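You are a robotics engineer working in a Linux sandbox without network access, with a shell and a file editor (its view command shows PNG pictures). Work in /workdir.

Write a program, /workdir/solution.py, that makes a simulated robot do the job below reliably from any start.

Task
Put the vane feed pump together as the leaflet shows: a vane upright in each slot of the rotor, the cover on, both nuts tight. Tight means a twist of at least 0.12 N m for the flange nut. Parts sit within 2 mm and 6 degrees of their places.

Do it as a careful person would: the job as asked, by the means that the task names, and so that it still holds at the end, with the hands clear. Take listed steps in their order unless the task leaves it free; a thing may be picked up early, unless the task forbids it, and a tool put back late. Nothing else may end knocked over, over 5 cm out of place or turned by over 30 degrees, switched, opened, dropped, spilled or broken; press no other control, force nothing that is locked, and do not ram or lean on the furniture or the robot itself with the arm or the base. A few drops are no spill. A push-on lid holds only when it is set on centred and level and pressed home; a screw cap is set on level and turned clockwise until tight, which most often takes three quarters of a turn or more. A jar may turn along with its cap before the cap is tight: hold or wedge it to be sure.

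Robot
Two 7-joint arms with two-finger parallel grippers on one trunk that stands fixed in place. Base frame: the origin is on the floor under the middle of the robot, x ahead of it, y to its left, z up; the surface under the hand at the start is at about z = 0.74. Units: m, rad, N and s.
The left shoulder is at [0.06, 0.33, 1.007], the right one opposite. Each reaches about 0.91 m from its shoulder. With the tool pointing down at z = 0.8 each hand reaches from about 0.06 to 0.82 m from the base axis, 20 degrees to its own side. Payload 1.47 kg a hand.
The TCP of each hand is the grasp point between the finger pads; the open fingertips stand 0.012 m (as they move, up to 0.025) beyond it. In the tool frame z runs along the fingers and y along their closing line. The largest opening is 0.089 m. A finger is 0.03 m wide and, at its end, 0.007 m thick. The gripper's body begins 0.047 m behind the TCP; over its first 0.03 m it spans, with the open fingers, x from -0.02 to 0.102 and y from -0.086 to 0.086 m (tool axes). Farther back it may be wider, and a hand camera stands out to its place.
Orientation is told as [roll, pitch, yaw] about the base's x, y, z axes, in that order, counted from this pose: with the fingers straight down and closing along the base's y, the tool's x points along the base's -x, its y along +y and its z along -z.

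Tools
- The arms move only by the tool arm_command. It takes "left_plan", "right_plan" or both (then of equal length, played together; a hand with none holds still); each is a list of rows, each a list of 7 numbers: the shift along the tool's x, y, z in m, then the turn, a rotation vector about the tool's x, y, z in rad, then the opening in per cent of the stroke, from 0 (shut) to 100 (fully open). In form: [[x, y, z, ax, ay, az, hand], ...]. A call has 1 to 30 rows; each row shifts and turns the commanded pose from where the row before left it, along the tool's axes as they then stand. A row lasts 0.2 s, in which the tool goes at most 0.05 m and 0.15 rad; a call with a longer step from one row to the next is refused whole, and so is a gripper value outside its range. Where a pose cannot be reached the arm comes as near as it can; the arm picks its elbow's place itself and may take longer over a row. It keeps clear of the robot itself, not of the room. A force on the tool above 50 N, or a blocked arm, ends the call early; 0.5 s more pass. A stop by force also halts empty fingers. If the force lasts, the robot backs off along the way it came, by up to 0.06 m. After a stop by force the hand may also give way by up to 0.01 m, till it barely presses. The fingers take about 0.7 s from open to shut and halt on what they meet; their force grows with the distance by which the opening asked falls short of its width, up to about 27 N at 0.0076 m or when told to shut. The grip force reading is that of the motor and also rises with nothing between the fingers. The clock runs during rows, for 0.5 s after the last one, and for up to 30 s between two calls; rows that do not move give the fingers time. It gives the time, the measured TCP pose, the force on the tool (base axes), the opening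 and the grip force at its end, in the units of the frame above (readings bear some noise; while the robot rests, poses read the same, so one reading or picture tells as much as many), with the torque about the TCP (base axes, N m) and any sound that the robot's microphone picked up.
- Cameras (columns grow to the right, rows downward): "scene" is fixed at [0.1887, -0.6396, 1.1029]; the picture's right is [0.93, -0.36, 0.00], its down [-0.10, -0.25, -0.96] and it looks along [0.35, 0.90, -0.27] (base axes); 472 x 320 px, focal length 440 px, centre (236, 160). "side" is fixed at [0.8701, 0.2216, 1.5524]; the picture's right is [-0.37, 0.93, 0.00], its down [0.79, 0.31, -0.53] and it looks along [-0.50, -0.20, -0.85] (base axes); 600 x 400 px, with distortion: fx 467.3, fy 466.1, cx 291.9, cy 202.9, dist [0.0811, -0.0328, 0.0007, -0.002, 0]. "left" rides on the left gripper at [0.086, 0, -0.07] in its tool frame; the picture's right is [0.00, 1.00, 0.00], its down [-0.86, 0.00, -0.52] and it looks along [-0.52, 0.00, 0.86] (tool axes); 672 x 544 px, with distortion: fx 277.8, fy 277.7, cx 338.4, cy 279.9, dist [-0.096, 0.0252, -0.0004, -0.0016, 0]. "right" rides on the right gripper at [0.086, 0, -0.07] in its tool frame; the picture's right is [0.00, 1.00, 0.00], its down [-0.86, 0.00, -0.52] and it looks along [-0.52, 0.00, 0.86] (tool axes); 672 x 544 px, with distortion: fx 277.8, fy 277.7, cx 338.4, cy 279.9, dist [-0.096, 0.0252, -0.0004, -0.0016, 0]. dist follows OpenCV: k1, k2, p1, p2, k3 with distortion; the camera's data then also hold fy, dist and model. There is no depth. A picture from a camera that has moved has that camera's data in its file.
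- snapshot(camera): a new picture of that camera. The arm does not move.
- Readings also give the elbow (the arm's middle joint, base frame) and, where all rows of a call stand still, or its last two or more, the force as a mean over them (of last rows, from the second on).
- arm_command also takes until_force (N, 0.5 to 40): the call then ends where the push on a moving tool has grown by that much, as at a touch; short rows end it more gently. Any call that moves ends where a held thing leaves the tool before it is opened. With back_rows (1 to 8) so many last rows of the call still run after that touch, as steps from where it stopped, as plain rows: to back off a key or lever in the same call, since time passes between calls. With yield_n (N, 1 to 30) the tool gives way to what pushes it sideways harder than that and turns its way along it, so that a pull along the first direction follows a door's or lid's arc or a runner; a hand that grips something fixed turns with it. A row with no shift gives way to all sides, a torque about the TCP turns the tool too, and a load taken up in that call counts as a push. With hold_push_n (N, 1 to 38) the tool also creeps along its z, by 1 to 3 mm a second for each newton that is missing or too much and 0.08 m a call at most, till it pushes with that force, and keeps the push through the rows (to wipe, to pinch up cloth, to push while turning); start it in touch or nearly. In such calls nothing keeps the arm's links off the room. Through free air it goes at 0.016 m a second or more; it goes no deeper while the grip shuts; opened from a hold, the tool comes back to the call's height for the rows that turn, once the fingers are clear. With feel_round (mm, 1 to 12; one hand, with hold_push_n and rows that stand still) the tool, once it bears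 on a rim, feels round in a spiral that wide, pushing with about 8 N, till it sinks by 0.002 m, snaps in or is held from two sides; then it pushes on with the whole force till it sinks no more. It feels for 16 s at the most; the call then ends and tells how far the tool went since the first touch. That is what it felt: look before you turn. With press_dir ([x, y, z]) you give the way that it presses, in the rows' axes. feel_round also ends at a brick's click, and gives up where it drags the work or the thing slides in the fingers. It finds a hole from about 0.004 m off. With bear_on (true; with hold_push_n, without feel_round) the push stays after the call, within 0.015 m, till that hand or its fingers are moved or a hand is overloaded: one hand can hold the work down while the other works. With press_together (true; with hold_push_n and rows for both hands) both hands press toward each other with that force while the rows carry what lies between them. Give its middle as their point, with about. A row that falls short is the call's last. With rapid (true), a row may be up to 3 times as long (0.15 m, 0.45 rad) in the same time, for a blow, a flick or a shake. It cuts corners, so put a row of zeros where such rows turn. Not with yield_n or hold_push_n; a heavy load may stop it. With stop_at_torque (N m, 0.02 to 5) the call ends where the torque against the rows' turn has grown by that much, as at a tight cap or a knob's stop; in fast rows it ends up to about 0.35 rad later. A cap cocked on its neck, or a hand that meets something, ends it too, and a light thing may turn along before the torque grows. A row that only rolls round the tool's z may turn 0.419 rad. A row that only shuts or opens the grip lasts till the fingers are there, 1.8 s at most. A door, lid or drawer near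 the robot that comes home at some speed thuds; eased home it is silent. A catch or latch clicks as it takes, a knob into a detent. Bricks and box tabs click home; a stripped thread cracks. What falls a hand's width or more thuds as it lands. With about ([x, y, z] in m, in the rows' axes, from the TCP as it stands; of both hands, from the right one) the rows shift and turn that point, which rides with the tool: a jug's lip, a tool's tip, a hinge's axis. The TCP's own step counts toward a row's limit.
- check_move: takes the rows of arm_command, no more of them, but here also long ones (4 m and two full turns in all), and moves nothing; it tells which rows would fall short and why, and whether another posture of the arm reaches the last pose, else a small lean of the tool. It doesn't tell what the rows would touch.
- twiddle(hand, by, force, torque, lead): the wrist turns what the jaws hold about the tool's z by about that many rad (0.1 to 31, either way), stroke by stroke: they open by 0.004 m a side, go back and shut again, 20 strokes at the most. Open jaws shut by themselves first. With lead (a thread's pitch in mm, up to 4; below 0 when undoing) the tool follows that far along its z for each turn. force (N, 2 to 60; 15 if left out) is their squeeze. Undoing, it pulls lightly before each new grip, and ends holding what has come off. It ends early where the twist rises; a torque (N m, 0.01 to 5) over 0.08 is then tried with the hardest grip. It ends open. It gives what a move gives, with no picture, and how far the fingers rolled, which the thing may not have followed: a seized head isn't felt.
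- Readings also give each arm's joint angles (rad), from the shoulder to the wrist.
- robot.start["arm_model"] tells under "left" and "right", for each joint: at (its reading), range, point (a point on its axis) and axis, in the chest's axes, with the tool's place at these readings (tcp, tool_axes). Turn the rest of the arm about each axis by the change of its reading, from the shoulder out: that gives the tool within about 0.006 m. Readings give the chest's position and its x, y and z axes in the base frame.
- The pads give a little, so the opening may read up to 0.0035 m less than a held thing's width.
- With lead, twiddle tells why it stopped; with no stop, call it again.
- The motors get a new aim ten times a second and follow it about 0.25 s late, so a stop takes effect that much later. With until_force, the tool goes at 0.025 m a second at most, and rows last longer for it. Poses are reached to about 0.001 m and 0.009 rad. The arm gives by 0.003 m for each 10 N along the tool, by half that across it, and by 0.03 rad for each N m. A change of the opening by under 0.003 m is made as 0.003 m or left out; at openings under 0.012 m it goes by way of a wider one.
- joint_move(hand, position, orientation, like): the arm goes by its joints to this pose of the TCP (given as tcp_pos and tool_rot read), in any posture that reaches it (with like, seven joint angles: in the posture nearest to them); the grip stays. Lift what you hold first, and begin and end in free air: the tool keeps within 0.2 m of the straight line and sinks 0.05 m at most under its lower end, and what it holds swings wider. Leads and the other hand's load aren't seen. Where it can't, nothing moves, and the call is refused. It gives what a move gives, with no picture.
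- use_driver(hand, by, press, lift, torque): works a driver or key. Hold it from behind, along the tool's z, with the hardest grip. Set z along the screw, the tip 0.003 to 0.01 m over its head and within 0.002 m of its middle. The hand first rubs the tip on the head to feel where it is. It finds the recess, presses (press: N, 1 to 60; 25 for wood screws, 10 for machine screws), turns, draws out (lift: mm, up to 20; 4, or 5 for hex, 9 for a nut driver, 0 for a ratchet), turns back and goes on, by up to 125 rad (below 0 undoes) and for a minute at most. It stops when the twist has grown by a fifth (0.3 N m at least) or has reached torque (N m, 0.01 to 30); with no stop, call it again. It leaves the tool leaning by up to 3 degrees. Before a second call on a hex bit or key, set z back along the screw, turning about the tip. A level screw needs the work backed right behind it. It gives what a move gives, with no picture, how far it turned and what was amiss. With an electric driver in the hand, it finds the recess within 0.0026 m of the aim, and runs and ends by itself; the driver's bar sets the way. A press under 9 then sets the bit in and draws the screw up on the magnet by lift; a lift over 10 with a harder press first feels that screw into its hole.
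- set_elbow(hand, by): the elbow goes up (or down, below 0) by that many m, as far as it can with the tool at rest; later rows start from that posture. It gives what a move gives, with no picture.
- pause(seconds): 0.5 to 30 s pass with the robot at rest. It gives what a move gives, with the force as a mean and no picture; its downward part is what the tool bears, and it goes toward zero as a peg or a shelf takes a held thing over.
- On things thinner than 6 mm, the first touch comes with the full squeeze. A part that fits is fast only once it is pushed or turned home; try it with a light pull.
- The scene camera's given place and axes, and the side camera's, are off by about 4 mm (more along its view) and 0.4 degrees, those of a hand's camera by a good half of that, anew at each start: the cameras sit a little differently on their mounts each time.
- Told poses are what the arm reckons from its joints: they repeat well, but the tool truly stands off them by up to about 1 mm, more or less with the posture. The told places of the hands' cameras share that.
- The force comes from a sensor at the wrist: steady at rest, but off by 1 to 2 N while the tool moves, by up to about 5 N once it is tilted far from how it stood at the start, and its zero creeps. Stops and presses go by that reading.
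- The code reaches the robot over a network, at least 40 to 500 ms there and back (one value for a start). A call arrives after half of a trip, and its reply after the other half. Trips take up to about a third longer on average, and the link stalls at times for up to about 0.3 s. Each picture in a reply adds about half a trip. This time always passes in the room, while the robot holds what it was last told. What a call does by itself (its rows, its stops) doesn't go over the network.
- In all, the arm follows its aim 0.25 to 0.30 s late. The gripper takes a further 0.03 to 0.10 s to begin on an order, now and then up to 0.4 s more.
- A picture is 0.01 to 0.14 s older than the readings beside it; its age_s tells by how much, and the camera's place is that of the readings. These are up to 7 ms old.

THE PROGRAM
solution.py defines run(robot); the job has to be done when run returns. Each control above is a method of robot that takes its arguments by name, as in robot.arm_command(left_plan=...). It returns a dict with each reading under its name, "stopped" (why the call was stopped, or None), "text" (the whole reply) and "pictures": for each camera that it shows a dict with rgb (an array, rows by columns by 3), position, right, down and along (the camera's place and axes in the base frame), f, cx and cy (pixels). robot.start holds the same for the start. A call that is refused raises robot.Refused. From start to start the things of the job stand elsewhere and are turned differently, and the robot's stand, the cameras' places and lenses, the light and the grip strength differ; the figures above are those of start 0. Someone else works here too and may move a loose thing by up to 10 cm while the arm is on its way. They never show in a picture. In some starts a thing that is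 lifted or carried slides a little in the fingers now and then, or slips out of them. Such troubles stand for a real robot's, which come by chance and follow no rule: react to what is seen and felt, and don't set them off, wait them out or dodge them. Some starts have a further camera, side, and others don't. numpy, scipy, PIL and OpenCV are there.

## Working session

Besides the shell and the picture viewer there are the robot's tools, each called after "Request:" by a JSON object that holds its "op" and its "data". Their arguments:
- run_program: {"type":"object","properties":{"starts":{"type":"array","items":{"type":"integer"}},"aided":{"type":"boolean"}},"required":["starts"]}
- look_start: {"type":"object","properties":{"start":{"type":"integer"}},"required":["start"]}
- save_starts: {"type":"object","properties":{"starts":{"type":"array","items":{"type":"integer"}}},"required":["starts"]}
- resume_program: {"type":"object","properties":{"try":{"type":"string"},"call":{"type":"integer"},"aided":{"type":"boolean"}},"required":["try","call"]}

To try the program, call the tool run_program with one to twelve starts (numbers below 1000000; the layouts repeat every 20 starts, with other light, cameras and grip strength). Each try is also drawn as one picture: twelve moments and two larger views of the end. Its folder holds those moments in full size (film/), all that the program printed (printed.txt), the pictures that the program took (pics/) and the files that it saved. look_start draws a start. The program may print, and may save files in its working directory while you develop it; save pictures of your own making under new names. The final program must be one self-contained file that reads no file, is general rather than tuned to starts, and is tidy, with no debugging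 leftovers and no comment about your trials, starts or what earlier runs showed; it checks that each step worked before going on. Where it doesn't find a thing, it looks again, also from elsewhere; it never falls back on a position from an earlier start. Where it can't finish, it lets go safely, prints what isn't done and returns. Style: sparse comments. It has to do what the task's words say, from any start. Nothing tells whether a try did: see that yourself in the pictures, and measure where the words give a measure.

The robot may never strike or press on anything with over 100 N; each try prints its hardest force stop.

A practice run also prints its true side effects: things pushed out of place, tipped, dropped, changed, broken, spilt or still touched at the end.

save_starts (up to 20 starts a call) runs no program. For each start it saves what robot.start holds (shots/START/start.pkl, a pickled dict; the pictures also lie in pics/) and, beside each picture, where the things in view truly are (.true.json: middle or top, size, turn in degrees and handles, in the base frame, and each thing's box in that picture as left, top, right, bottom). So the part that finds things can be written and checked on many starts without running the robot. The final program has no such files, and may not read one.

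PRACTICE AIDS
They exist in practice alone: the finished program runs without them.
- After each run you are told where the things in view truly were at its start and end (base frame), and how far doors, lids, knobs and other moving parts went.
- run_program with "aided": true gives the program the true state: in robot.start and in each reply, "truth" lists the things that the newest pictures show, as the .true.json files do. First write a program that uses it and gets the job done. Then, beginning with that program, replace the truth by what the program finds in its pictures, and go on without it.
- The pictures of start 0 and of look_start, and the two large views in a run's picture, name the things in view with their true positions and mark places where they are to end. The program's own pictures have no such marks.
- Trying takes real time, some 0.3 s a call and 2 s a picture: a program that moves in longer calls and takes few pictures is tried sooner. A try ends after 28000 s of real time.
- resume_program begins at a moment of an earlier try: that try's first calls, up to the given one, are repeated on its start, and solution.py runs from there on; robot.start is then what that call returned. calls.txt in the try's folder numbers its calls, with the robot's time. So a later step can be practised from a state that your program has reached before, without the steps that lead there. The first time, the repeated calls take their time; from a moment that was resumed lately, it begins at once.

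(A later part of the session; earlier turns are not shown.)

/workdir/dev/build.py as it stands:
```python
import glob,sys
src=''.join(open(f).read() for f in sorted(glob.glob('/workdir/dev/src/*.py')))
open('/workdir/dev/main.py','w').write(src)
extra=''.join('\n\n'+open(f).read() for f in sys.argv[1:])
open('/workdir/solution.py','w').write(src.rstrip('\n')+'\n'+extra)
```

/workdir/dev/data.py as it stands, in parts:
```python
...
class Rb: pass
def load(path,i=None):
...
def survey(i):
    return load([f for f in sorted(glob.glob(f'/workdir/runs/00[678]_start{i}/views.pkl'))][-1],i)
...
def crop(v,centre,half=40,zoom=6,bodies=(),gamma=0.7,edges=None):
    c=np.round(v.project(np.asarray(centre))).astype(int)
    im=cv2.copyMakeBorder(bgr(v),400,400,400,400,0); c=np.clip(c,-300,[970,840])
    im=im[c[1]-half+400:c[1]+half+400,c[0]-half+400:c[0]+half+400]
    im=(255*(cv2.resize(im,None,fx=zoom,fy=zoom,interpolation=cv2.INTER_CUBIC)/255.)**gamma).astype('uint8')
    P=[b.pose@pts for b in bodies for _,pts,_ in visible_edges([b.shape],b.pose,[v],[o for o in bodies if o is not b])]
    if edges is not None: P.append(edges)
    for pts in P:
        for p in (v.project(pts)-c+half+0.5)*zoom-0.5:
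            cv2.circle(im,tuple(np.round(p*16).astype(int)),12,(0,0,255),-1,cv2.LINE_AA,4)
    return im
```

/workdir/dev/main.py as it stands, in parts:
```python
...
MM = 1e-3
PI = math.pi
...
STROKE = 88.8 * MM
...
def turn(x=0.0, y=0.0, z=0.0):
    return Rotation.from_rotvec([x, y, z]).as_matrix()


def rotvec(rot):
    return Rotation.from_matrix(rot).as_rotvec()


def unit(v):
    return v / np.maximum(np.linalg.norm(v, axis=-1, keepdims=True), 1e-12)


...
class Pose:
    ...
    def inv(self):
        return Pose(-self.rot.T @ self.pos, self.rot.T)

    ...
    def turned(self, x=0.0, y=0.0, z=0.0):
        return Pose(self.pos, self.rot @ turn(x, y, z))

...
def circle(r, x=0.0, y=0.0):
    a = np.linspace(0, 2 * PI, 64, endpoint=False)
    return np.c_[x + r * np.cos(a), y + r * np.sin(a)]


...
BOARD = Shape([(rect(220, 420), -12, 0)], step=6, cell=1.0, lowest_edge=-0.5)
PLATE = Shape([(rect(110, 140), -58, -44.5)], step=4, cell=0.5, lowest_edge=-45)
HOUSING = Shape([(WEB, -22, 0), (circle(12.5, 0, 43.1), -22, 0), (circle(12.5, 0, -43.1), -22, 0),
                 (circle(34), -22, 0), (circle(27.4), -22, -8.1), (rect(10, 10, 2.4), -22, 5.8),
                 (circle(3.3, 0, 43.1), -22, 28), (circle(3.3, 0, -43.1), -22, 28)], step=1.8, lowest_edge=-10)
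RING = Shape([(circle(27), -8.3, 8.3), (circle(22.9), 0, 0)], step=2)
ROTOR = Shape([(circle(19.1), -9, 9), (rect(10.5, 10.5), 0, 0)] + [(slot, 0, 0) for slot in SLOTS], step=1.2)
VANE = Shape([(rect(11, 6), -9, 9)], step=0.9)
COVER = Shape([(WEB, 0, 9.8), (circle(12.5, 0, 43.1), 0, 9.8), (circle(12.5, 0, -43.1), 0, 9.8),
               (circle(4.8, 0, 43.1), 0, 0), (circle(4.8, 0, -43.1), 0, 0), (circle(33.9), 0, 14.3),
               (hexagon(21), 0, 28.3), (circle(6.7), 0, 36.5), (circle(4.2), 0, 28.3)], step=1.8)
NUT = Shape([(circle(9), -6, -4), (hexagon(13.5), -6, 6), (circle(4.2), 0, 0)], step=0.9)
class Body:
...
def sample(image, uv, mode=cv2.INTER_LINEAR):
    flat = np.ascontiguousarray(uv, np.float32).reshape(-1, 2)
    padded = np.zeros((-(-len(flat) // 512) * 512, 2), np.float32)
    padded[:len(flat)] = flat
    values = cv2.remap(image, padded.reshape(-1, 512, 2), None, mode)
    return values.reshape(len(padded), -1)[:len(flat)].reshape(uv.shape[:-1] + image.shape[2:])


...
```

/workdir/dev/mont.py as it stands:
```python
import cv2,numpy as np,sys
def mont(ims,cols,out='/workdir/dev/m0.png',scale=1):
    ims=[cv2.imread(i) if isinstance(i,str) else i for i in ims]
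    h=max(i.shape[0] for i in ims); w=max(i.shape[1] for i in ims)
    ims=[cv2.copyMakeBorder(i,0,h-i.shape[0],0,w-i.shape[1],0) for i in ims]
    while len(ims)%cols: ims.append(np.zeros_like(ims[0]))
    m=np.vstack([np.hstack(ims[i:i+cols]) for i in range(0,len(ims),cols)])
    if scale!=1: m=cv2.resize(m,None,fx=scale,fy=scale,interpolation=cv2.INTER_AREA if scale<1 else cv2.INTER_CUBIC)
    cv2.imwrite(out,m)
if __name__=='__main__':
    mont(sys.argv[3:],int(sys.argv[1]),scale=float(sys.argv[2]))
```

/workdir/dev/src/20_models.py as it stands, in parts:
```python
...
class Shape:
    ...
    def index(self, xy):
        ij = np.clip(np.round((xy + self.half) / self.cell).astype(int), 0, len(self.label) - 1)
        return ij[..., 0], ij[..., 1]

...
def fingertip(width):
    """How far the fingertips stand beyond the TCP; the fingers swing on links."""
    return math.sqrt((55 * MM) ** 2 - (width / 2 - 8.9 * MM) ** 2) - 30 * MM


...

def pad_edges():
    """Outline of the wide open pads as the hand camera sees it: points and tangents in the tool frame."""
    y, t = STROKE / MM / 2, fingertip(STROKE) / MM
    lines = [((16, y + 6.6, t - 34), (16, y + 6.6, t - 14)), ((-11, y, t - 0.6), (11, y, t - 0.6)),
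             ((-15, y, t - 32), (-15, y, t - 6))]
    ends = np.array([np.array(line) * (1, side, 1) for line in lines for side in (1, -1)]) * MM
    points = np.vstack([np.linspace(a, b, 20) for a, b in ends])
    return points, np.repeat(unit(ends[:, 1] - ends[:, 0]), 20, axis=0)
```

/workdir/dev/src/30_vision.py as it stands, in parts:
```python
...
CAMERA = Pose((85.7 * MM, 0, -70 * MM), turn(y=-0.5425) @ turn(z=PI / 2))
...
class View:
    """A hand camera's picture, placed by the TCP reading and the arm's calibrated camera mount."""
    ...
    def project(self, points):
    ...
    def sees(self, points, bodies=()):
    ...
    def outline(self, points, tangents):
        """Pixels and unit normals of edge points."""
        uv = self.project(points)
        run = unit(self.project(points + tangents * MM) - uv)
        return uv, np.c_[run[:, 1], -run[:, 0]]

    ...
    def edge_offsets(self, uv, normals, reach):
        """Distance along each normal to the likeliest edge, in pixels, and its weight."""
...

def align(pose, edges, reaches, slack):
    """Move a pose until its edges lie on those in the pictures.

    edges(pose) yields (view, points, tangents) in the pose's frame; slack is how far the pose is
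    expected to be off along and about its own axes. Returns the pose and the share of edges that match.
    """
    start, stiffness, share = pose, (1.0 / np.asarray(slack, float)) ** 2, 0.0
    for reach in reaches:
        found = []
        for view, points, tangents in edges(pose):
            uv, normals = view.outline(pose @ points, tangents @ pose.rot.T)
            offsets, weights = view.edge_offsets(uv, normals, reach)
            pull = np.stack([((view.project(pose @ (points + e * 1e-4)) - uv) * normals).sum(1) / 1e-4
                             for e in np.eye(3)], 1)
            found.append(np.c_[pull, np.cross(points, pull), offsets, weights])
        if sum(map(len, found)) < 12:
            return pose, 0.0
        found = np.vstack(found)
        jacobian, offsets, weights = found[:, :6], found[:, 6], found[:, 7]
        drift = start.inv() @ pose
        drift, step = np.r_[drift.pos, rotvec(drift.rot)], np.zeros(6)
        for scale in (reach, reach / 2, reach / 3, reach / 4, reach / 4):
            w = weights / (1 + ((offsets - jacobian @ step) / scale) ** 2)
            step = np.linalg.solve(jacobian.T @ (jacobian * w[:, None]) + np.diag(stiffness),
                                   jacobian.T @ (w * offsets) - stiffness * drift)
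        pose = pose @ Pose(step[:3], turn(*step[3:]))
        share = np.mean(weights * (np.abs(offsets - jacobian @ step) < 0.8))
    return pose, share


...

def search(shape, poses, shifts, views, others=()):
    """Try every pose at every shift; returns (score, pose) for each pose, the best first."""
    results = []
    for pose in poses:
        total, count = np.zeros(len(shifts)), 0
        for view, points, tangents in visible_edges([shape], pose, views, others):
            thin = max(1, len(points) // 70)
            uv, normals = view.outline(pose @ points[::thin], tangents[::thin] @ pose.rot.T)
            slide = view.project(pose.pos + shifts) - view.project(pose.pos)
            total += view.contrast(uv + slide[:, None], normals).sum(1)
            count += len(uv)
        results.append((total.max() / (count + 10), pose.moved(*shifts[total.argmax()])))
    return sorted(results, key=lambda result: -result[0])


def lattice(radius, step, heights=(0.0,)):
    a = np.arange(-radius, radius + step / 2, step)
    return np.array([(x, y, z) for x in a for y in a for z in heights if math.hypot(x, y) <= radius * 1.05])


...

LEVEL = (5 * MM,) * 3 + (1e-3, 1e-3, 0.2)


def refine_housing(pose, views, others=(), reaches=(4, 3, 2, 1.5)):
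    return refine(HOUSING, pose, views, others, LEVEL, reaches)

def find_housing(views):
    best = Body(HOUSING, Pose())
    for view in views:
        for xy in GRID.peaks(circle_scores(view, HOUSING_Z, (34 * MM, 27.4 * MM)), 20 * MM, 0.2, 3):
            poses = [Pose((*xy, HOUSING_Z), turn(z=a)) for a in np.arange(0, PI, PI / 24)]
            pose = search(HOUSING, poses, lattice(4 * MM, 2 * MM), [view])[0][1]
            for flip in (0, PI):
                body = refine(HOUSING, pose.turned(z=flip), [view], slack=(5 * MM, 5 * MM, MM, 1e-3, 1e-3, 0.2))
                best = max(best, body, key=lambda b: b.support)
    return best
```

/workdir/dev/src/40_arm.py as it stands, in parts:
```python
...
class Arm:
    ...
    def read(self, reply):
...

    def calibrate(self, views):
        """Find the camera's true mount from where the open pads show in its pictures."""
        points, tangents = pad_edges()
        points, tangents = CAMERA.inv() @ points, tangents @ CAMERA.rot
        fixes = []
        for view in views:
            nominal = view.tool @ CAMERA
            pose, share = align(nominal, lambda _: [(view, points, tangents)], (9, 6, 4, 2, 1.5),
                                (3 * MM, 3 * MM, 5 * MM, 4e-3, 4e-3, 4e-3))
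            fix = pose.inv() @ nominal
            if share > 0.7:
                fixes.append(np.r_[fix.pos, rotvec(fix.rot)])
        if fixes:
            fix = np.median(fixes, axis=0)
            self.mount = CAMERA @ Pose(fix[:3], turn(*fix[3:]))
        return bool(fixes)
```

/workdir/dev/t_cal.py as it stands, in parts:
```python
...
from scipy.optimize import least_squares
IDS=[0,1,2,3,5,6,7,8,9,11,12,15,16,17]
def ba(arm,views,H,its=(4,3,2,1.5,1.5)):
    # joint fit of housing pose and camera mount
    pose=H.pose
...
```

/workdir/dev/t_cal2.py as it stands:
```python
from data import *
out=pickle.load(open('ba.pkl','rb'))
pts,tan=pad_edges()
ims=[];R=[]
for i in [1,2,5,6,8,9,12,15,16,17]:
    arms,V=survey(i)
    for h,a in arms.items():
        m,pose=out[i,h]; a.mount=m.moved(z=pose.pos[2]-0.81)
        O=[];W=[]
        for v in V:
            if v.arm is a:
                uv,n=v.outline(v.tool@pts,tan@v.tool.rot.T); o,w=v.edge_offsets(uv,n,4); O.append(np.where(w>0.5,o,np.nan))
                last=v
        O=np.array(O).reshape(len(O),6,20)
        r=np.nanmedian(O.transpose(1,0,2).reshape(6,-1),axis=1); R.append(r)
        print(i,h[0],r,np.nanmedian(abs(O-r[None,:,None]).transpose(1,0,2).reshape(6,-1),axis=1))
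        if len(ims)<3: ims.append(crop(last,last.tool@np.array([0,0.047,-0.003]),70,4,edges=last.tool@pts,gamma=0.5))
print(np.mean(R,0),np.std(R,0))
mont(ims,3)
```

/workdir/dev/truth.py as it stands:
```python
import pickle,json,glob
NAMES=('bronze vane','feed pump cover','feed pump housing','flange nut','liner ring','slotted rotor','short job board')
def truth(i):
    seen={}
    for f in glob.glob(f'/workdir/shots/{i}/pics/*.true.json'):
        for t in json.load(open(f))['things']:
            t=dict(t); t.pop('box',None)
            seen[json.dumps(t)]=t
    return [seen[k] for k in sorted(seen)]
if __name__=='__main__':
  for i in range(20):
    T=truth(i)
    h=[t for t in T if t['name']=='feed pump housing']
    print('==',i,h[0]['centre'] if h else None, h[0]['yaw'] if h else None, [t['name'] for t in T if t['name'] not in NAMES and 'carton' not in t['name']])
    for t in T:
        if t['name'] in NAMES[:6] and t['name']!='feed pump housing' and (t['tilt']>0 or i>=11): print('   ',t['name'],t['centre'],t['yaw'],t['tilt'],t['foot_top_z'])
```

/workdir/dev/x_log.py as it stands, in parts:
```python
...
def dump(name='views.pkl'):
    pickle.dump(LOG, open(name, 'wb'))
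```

View /workdir/dev/m0.png

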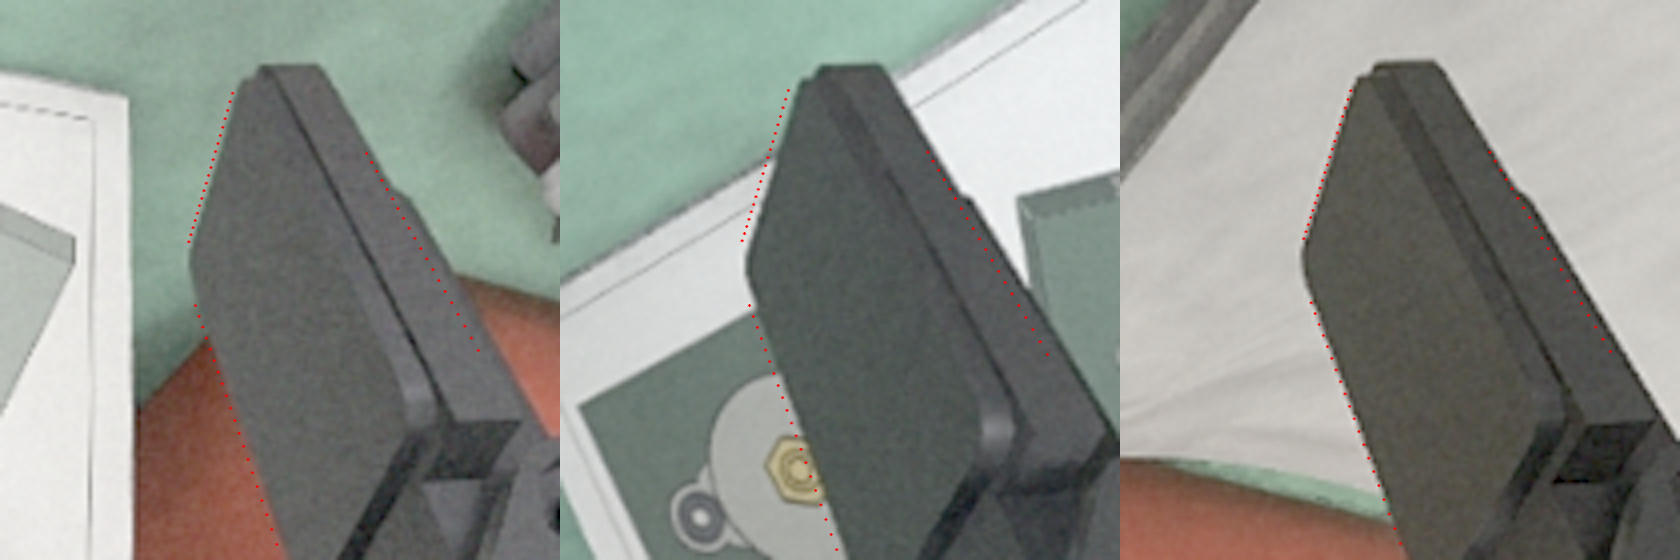

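```bash
cd /workdir/dev; python3 - <<'E'
s=open('src/20_models.py').read()
a=s.index("def pad_edges")
s=s[:a]+'''def pad_edges():
    """Outline of the wide open pads as the hand camera sees it: points and tangents in the tool frame."""
    y, t = STROKE / MM / 2, fingertip(STROKE) / MM
    lines = [((-11, y + 0.5, t - 0.6), (11, y + 0.5, t - 0.6)), ((-15, y + 0.45, t - 30), (-15, y + 0.45, t - 6)),
             ((16, y + 7, t - 15), (16, y + 7, t - 4)), ((15, y + 3.2, t - 1), (15, y + 6, t - 1))]
    ends = np.array([np.array(line) * (1, side, 1) for line in lines for side in (1, -1)]) * MM
    points = np.vstack([np.linspace(a, b, 10) for a, b in ends])
    return points, np.repeat(unit(ends[:, 1] - ends[:, 0]), 10, axis=0)


'''
open('src/20_models.py','w').write(s)
E
python3 build.py; sed -i 's/reshape(len(O),6,20)/reshape(len(O),8,10)/; s/reshape(6,-1)/reshape(8,-1)/g' t_cal2.py; python3 t_cal2.py | tail -8
```

```text
12 r [ 0.43 -0.54  0.15 -0.14  0.08  0.04  0.16 -0.19] [0.12 0.05 0.13 0.06 0.1  0.1  0.11 0.16]
15 l [ 0.18 -0.59 -0.06 -0.76 -0.59 -0.19  0.24  0.11] [0.11 0.09 0.08 0.08 0.04 0.04 0.04 0.01]
15 r [-0.15  0.14 -0.22  0.11 -0.09  0.24 -0.36  0.39] [0.05 0.06 0.08 0.05 0.05 0.06 0.05 0.03]
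16 l [-0.94  0.21  0.06 -1.11 -0.25 -0.85 -1.65  2.01] [0.06 0.06 0.06 0.11 0.06 0.05 0.03 0.1 ]
16 r [-0.19  0.29  0.18  0.5  -0.16  0.91 -0.35 -0.16] [0.07 0.09 0.12 0.11 0.06 0.1  0.07 0.08]
17 l [ 2.03 -1.04  0.6   0.64 -0.22  1.35  2.32 -2.55] [0.12 0.05 0.09 0.12 0.07 0.1  0.03 0.02]
17 r [-1.22  0.5  -0.44 -0.76 -0.83 -0.03 -1.06  1.54] [0.07 0.06 0.06 0.07 0.08 0.05 0.08 0.05]
[ 0.06 -0.19  0.09 -0.22 -0.26  0.17 -0.16  0.15] [0.68 0.43 0.42 0.54 0.4  0.61 0.8  0.89]
```

View /workdir/dev/m0.png

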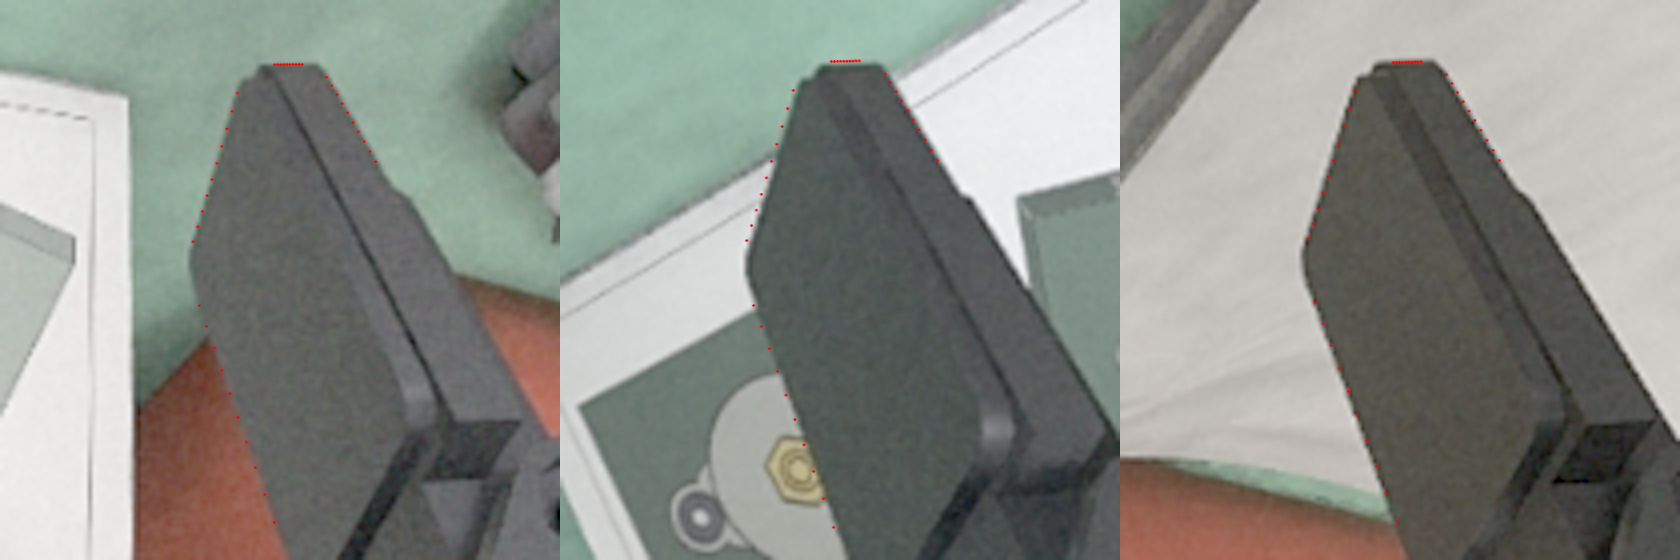

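```bash
cd /workdir/dev; python3 - <<'E'
s=open('src/30_vision.py').read()
a=s.index("def align("); b=s.index("def search(")
s=s[:a]+'''def edge_terms(view, points, tangents, reach):
    """For edge points: how a shift moves each across its edge in the picture, its offset there, and a weight."""
    uv, normals = view.outline(points, tangents)
    pull = np.stack([((view.project(points + e * 1e-4) - uv) * normals).sum(1) / 1e-4 for e in np.eye(3)], 1)
    return (pull, *view.edge_offsets(uv, normals, reach))


def leverage(frame, points, pull):
    """The pull of edge points on a shift and a turn of the frame that carries them."""
    pull = pull @ frame.rot
    return np.c_[pull, np.cross(frame.inv() @ points, pull)]


def departure(start, pose):
    change = start.inv() @ pose
    return np.r_[change.pos, rotvec(change.rot)]


def stepped(pose, step):
    return pose @ Pose(step[:3], turn(*step[3:6]))


def solve(terms, reach, drift, slack):
    """Robust least squares on rows (derivatives, offset, weight); returns the step and the share that match."""
    terms = np.vstack(terms)
    jacobian, offsets, weights = terms[:, :-2], terms[:, -2], terms[:, -1]
    stiffness, step = (1.0 / np.asarray(slack, float)) ** 2, np.zeros(len(drift))
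    for scale in (reach, reach / 2, reach / 3, reach / 4, reach / 4):
        w = weights / (1 + ((offsets - jacobian @ step) / scale) ** 2)
        step = np.linalg.solve(jacobian.T @ (jacobian * w[:, None]) + np.diag(stiffness),
                               jacobian.T @ (w * offsets) - stiffness * drift)
    return step, np.mean(weights * (np.abs(offsets - jacobian @ step) < 0.8))


def visible_edges(shape, pose, views, others=()):
    own = [Body(s, pose) for s in ([HOUSING, PLATE] if shape is HOUSING else [shape])]
    for view, body in itertools.product(views, own):
        points = pose @ body.shape.points
        seen = view.sees(points, own + list(others))
        if seen.any():
            yield view, points[seen], body.shape.tangents[seen] @ pose.rot.T


FREE = (5 * MM,) * 3 + (0.2,) * 3
LEVEL = (5 * MM,) * 3 + (1e-3, 1e-3, 0.2)
STANDING = (5 * MM, 5 * MM, 0.1 * MM, 1e-3, 1e-3, 0.2)


def refine(shape, start, views, others=(), slack=FREE, reaches=(4, 3, 2, 1.5)):
    """Move a shape until its edges lie on those in the pictures; slack is how far off it may be."""
    pose, share = start, 0.0
    for reach in reaches:
        terms = []
        for view, points, tangents in visible_edges(shape, pose, views, others):
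            pull, offsets, weights = edge_terms(view, points, tangents, reach)
            terms.append(np.c_[leverage(pose, points, pull), offsets, weights])
        if sum(map(len, terms)) < 12:
            return Body(shape, pose, 0.0)
        step, share = solve(terms, reach, departure(start, pose), slack)
        pose = stepped(pose, step)
    return Body(shape, pose, share)


def calibrate(arm, views, housing=None, reaches=(9, 6, 4, 3, 2)):
    """Fit the camera's mount to the open pads in the views, and to the housing if its pose is given."""
    pads, along = pad_edges()
    pose = housing or Pose()
    for reach in reaches:
        terms = []
        edges = [(view, view.tool @ pads, along @ view.tool.rot.T, 0) for view in views]
        edges += [(*e, 1) for e in visible_edges(HOUSING, pose, views)] if housing else []
        for view, points, tangents, on_housing in edges:
            pull, offsets, weights = edge_terms(view, points, tangents, reach)
            terms.append(np.c_[-leverage(view.camera, points, pull), on_housing * leverage(pose, points, pull),
                               offsets, weights])
        drift = np.r_[departure(CAMERA, arm.mount), np.zeros(6)]
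        step, share = solve(terms, reach, drift, (3 * MM,) * 3 + (2e-3,) * 3 + LEVEL)
        arm.mount, pose = stepped(arm.mount, step), stepped(pose, step[6:])
    return Body(HOUSING, pose, share)


'''+s[b:]
s=s.replace('''        for view, points, tangents in visible_edges([shape], pose, views, others):
            thin = max(1, len(points) // 70)
            uv, normals = view.outline(pose @ points[::thin], tangents[::thin] @ pose.rot.T)''','''        for view, points, tangents in visible_edges(shape, pose, views, others):
            thin = max(1, len(points) // 70)
            uv, normals = view.outline(points[::thin], tangents[::thin])''')
a=s.index("LEVEL = (5 * MM,) * 3 + (1e-3, 1e-3, 0.2)\n\n\ndef refine_housing"); b=s.index("def find_housing")
s=s[:a]+s[b:]
open('src/30_vision.py','w').write(s)
s=open('src/40_arm.py').read()
s=s[:s.index("    def calibrate")].rstrip('\n')+'\n\n\n'
open('src/40_arm.py','w').write(s)
s=open('data.py').read()
s=s.replace("P=[b.pose@pts for b in bodies for _,pts,_ in visible_edges([b.shape],b.pose","P=[pts for b in bodies for _,pts,_ in visible_edges(b.shape,b.pose")
s+='''IDS=[0,1,2,3,5,6,7,8,9,11,12,15,16,17]
def start(i): return pickle.load(open(f'/workdir/shots/{i}/start.pkl','rb'))
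'''
open('data.py','w').write(s)
E
python3 build.py; cat > t_cal3.py <<'E'
from data import *
out={}
for i in IDS:
    arms,V=survey(i)
    rb=Rb(); rb.start=start(i)
    H0=find_housing([View(rb.start['pictures'][h],Arm(rb,h)) for h in arms])
    for h,a in arms.items():
        t=time.time()
        vs=[v for v in V if v.arm is a and v.tag[:3] in('sur','hou')]
        sh0=calibrate(a,vs).support; m0=a.mount
        p=search(HOUSING,[H0.pose],lattice(8*MM,MM),vs)[0][1]
        H=max((refine(HOUSING,p.turned(z=f),vs,slack=LEVEL) for f in (0,PI)),key=lambda b:b.support)
        H=calibrate(a,vs,H.pose,(3,2,1.5))
        per=np.array([refine(HOUSING,H.pose,[v],slack=LEVEL).pos-H.pos for v in vs[3:]])*1000
        bs=search(BOARD,[H.pose.along(x=-0.035,z=-0.058)],lattice(8*MM,MM),vs,[H,Body(PLATE,H.pose)])[0]
        B=refine(BOARD,bs[1],vs,[H,Body(PLATE,H.pose)],slack=STANDING)
        out[i,h]=(a.mount,H.pose,B.pose)
        print(i,h[0],H.pos*1000,rotvec(H.pose.rot)*1000,round(sh0,2),round(H.support,2),'chg',departure(m0,a.mount)*1000,'per',abs(per).max(0),'B',(B.pos-H.pos)*1000,round(B.support,2),round(time.time()-t,1))
pickle.dump(out,open('cal.pkl','wb'))
E
python3 t_cal3.py
```

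```text
0 l [545.    75.32 810.14] [1.26 1.27 0.27] 0.95 0.86 chg [ 0.21  0.02 -0.05  0.38 -1.3   0.71] per [0.22 0.1  0.49] B [-35.3   -0.46 -58.52] 0.77 0.6
0 r [544.97  74.51 809.82] [-1.58  1.34 -0.42] 0.92 0.81 chg [ 0.12 -0.11  0.08 -1.18 -0.45  0.48] per [0.25 0.12 0.53] B [-35.43   0.55 -58.37] 0.77 0.6
1 l [495.04 -24.99 810.25] [ 1.39 -0.9   1.44] 0.96 0.85 chg [-0.    0.1  -0.05  0.97  0.3  -0.03] per [0.19 0.1  0.31] B [-35.34  -0.47 -58.48] 0.85 0.6
1 r [494.72 -25.66 809.44] [-0.46  0.02 -1.12] 0.93 0.85 chg [ 0.03 -0.25  0.03 -2.19  0.21  0.83] per [0.08 0.26 0.14] B [-35.38   0.44 -58.43] 0.74 0.7
2 l [495.13 -25.3  810.36] [-0.91  1.06 -0.29] 0.96 0.85 chg [-0.2  -0.06  0.01 -0.52  1.17  0.06] per [0.08 0.14 0.22] B [-35.26  -0.74 -58.39] 0.76 0.6
2 r [494.57 -24.12 809.91] [-0.55 -0.03  0.07] 0.91 0.85 chg [ 0.15  0.03  0.    0.26 -1.08  0.42] per [0.08 0.07 0.14] B [-35.27  -0.15 -58.56] 0.83 0.7
3 l [494.72 -75.12 810.57] [ 0.31 -2.27  0.22] 0.92 0.82 chg [ 0.07  0.28 -0.04  2.51 -0.84 -0.1 ] per [0.14 0.13 0.28] B [-35.27  -0.36 -58.59] 0.85 0.6
3 r [495.6  -74.72 811.19] [ 1.68 -3.05  0.16] 0.92 0.84 chg [-0.19 -0.3   0.05 -2.71  1.27 -0.47] per [0.18 0.08 0.3 ] B [-35.15   0.43 -58.55] 0.76 0.6
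5 l [544.86 -75.01 809.69] [ 2.72 -0.52  0.12] 0.95 0.8 chg [ 0.36 -0.18  0.07 -1.89 -2.44  1.1 ] per [0.12 0.19 0.3 ] B [-35.36  -0.4  -58.43] 0.78 0.6
5 r [544.06 -75.06 809.69] [0.26 2.14 1.21] 0.91 0.83 chg [ 0.13 -0.26  0.11 -2.59 -0.96  0.01] per [0.08 0.26 0.34] B [-35.12   0.69 -58.36] 0.69 0.6
6 l [594.97  75.14 810.09] [ 1.84  0.51 -0.13] 0.94 0.84 chg [ 0.15  0.02  0.03 -0.02 -0.83  1.5 ] per [0.17 0.16 0.31] B [-35.18  -0.69 -58.52] 0.79 0.6
6 r [595.3   75.   810.08] [ 0.22 -0.24  0.7 ] 0.91 0.82 chg [ 0.29  0.13 -0.03  1.23 -2.    0.65] per [0.12 0.24 0.24] B [-35.31   0.3  -58.4 ] 0.7 0.6
7 l [544.86 -24.77 809.86] [1.59 0.49 0.92] 0.96 0.84 chg [ 0.26 -0.28  0.11 -2.8  -1.89  0.08] per [0.17 0.08 0.15] B [-35.4   -0.12 -58.51] 0.84 0.6
7 r [544.95 -24.8  810.05] [0.83 1.93 1.05] 0.91 0.82 chg [-0.22 -0.23  0.07 -2.06  1.43 -0.68] per [0.15 0.24 0.39] B [-35.47   0.67 -58.33] 0.76 0.6
8 l [595.34 -24.54 810.22] [ 1.82 -1.68 -0.73] 0.95 0.83 chg [ 0.06  0.    0.14 -0.59 -0.43  0.83] per [0.14 0.12 0.24] B [-34.88  -0.75 -58.45] 0.74 0.6
8 r [595.12 -24.63 810.24] [-0.74 -0.34  0.59] 0.92 0.83 chg [ 0.18 -0.15  0.04 -1.36 -1.06  0.48] per [0.11 0.23 0.25] B [-34.8    0.54 -58.51] 0.69 0.6
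9 l [494.84  25.16 809.99] [2.38 0.03 1.53] 0.96 0.84 chg [-0.22 -0.02  0.1  -0.52  1.75  0.15] per [0.17 0.05 0.12] B [-35.31  -0.57 -58.53] 0.86 0.6
9 r [494.73  25.24 810.05] [-0.02  0.66  1.53] 0.91 0.8 chg [ 0.16 -0.05 -0.06 -0.17 -1.34  0.48] per [0.16 0.35 0.46] B [-35.62   0.4  -58.27] 0.71 0.6
11 l [445.12  75.29 810.05] [2.08 0.93 1.11] 0.96 0.83 chg [-0.35  0.33 -0.12  3.44  2.14 -1.38] per [0.2  0.22 0.27] B [-35.28  -0.72 -58.53] 0.79 0.6
11 r [445.05  75.04 810.24] [ 0.34  0.44 -0.62] 0.96 0.84 chg [-0.52 -0.23  0.03 -2.04  3.52 -1.03] per [0.16 0.16 0.28] B [-35.4    0.13 -58.48] 0.85 0.6
12 l [494.81  24.92 810.15] [2.34 0.05 1.77] 0.91 0.81 chg [ 0.3   0.44 -0.15  4.41 -1.97  1.48] per [0.15 0.09 0.25] B [-35.68  -0.68 -58.42] 0.75 0.6
12 r [494.66  25.32 810.17] [ 0.92 -1.35  2.12] 0.89 0.77 chg [-0.49 -0.22  0.11 -2.14  3.73 -0.57] per [0.13 0.08 0.23] B [-35.63  -0.21 -58.46] 0.71 0.6
15 l [444.96 -25.07 810.13] [1.62 1.3  0.27] 0.96 0.85 chg [-0.12 -0.08  0.01 -0.71  0.85 -0.88] per [0.11 0.04 0.11] B [-35.33  -0.26 -58.42] 0.83 0.6
15 r [444.6  -24.89 809.73] [0.25 2.81 1.48] 0.95 0.82 chg [-0.1  -0.56  0.18 -5.26  0.63 -0.41] per [0.18 0.14 0.29] B [-35.28   0.26 -58.38] 0.82 0.6
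16 l [593.81 -24.92 809.18] [3.12 0.59 0.22] 0.92 0.83 chg [ 0.09  0.31 -0.08  2.92 -0.77 -0.53] per [0.05 0.12 0.23] B [-35.5   -0.52 -58.39] 0.8 0.7
16 r [594.53 -25.34 809.76] [-0.4  -0.93 -0.82] 0.91 0.82 chg [-0.54 -0.19  0.02 -1.69  4.47  0.32] per [0.23 0.07 0.33] B [-35.55   0.09 -58.38] 0.75 0.7
17 l [546.16  75.   811.27] [-2.38 -1.47  3.04] 0.95 0.79 chg [-0.21 -0.27  0.09 -2.42  1.   -1.03] per [0.09 0.2  0.56] B [-35.38  -1.5  -58.36] 0.62 0.6
17 r [545.13  74.37 809.33] [-0.8  -0.66 -1.56] 0.92 0.86 chg [ 0.42  0.3  -0.09  2.76 -3.27 -0.33] per [0.15 0.2  0.32] B [-35.49   0.26 -58.5 ] 0.8 0.6
```

```bash
cd /workdir/dev; cat >> data.py <<'E'
_cal=None
def scene(i):
    global _cal
    _cal=_cal or pickle.load(open('/workdir/dev/cal.pkl','rb'))
    arms,V=survey(i)
    for h,a in arms.items(): a.mount,H,B=_cal[i,h]; a.H=Body(HOUSING,H); a.B=Body(BOARD,B)
    return arms,V
KIND={'bronze vane':VANE,'feed pump cover':COVER,'flange nut':NUT,'liner ring':RING,'slotted rotor':ROTOR}
def parts(i): return [t for t in truth(i) if t['name'] in KIND]
E
python3 -c "
from data import *
ims=[]
for i in IDS:
    arms,V=scene(i)
    row=[]
    for nm in ('bronze vane','flange nut'):
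      for t in parts(i):
        if t['name']==nm:
            c=np.array(t['centre'])
            v=[v for v in V if v.tag.startswith('close') and str(t['centre']) in v.tag]
            v=v[0] if v else V[0]
            row.append(crop(v,c,24,3,gamma=1))
    ims+=row
mont(ims,12)
"
```

```text
(no output)
```

View /workdir/dev/m0.png

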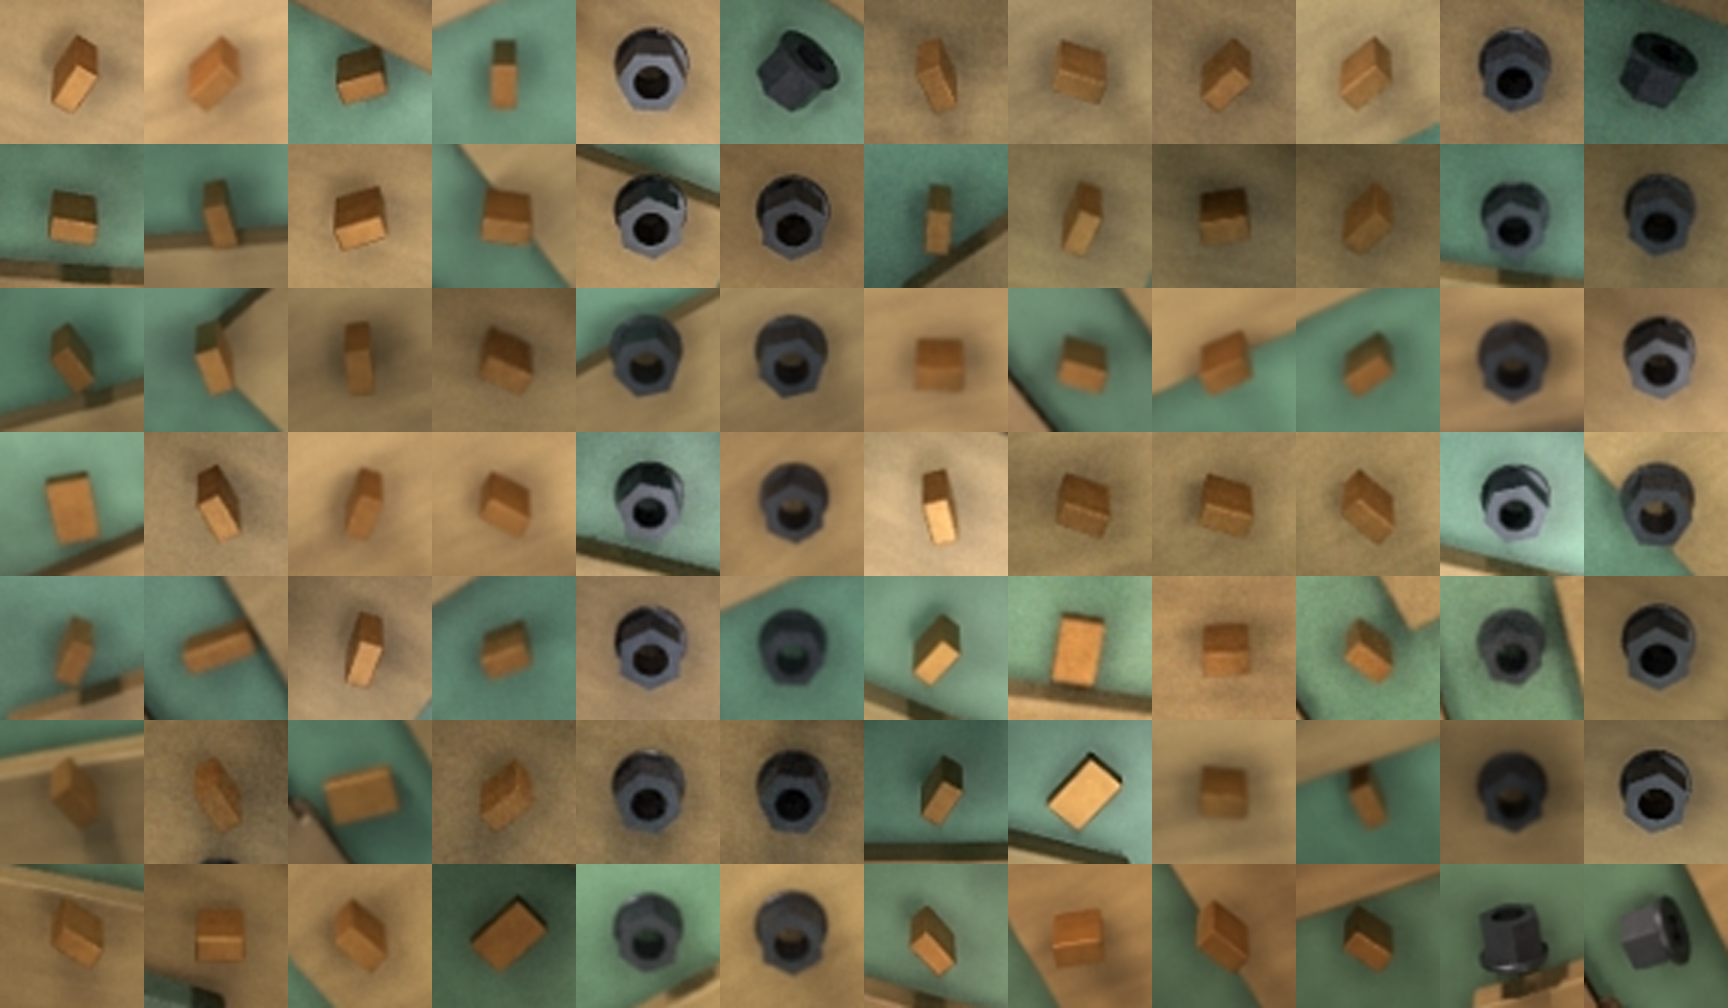

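```bash
cd /workdir/dev; cat > t_col.py <<'E'
from data import *
import matplotlib
E
python3 -c "import matplotlib" 2>&1; cat > t_col.py <<'E'
from data import *
def feat(v):
    l=np.log(cv2.GaussianBlur(v.image,(0,0),1.0)+6)
    f=np.dstack([l[...,0]-l[...,1],l[...,1]-l[...,2],l.mean(2)])
    return f
S={}
rng=np.random.default_rng(0)
for i in IDS:
    arms,V=scene(i)
    for v in V:
        a=v.arm; occ=[a.H,Body(PLATE,a.H.pose)]
        f=feat(v)
        P=a.B.pose@np.c_[rng.uniform(-.1,.1,400),rng.uniform(-.2,.2,400),np.zeros(400)]
        P=P[v.sees(P,occ)]
        if len(P)<30: continue
        b=sample(f,v.project(P)); ref=np.median(b,0)
        add=lambda k,P: S.setdefault(k,[]).append(sample(f,v.project(P[v.sees(P,occ)]))-ref) if v.sees(P,occ).any() else 0
        add('board',P[:30])
        add('mat',a.B.pose@np.c_[rng.uniform(-.18,-.13,30),rng.uniform(-.2,.2,30),np.zeros(30)-.012])
        add('carton',a.B.pose@np.c_[rng.uniform(-.1,.1,30),rng.uniform(-.35,-.26,30),np.zeros(30)-.004])
        add('shirt',a.B.pose@np.c_[rng.uniform(-.05,.1,30),rng.uniform(.26,.35,30),np.zeros(30)+.02])
        for t in parts(i):
            c=np.array(t['centre']); k=t['name'].split()[-1]
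            ang=rng.uniform(0,7,8); d=np.c_[np.cos(ang),np.sin(ang),0*ang]
            if k=='vane': add(k,c+rng.uniform(-1,1,(8,3))*[.0015,.0015,.005 if t['tilt']==0 else .0015])
            elif k=='nut': add(k,c+d*.005)
            elif t['tilt']==0:
                if k=='ring': add(k,c+d*.025+[0,0,.008])
                if k=='rotor': add(k,c+d*.013+[0,0,.009])
                if k=='cover': add(k,c+d*.026+[0,0,-.004]); add('brass',c+d*.008+[0,0,.01])
im=np.zeros((700,1400,3),np.uint8)+255
col=dict(board=(0,200,255),mat=(0,200,0),carton=(255,0,255),shirt=(255,200,0),vane=(0,0,255),nut=(0,0,0),ring=(120,0,0),rotor=(150,150,150),cover=(255,0,0),brass=(0,120,120))
for k,x in S.items():
    x=np.vstack(x); print(k,len(x),np.percentile(x,[3,15,50,85,97],axis=0).T.round(2).tolist())
    x=x[rng.permutation(len(x))[:1500]]
    for p in x:
        cv2.circle(im,(int(420+p[0]*450),int(400-p[1]*450)),1,col[k],-1)
        cv2.circle(im,(int(1100+(p[0]+p[1])*230),int(220-p[2]*230)),1,col[k],-1)
cv2.imwrite('m0.png',im)
E
python3 t_col.py
```

```text
Traceback (most recent call last):
  File "<string>", line 1, in <module>
    import matplotlib
ModuleNotFoundError: No module named 'matplotlib'
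board 8820 [[-0.16, -0.01, 0.0, 0.01, 0.02], [-0.28, -0.03, 0.0, 0.02, 0.04], [-0.67, -0.2, 0.0, 0.13, 0.26]]
mat 4597 [[-0.51, -0.48, -0.44, -0.38, -0.23], [-0.25, -0.21, -0.17, -0.15, -0.13], [-0.42, -0.17, 0.08, 0.2, 0.31]]
carton 3539 [[0.0, 0.02, 0.03, 0.04, 0.05], [-0.05, -0.03, -0.02, -0.0, 0.01], [-0.37, -0.25, -0.14, -0.05, 0.04]]
vane 6122 [[-0.02, 0.09, 0.17, 0.29, 0.32], [0.11, 0.19, 0.3, 0.5, 0.61], [-1.12, -0.9, -0.54, -0.13, 0.16]]
cover 1033 [[-0.2, -0.19, -0.18, -0.17, -0.05], [-0.31, -0.3, -0.28, -0.26, 0.2], [-0.38, -0.09, 0.06, 0.24, 0.42]]
brass 945 [[-0.11, -0.06, -0.03, -0.01, 0.04], [0.08, 0.17, 0.22, 0.29, 0.48], [-0.94, -0.58, -0.32, 0.03, 0.27]]
nut 3144 [[-0.38, -0.28, -0.19, -0.11, -0.05], [-0.44, -0.4, -0.36, -0.25, -0.15], [-2.02, -1.52, -0.95, -0.53, -0.11]]
ring 1328 [[-0.3, -0.23, -0.18, -0.13, -0.09], [-0.41, -0.39, -0.35, -0.29, -0.23], [-0.82, -0.7, -0.53, -0.28, -0.0]]
rotor 1241 [[-0.23, -0.19, -0.16, -0.09, -0.02], [-0.34, -0.32, -0.3, -0.17, -0.05], [-1.05, -0.53, 0.1, 0.44, 0.69]]
shirt 2778 [[-0.19, -0.18, -0.17, -0.16, -0.15], [-0.35, -0.33, -0.32, -0.31, -0.29], [0.15, 0.21, 0.31, 0.43, 0.55]]
```

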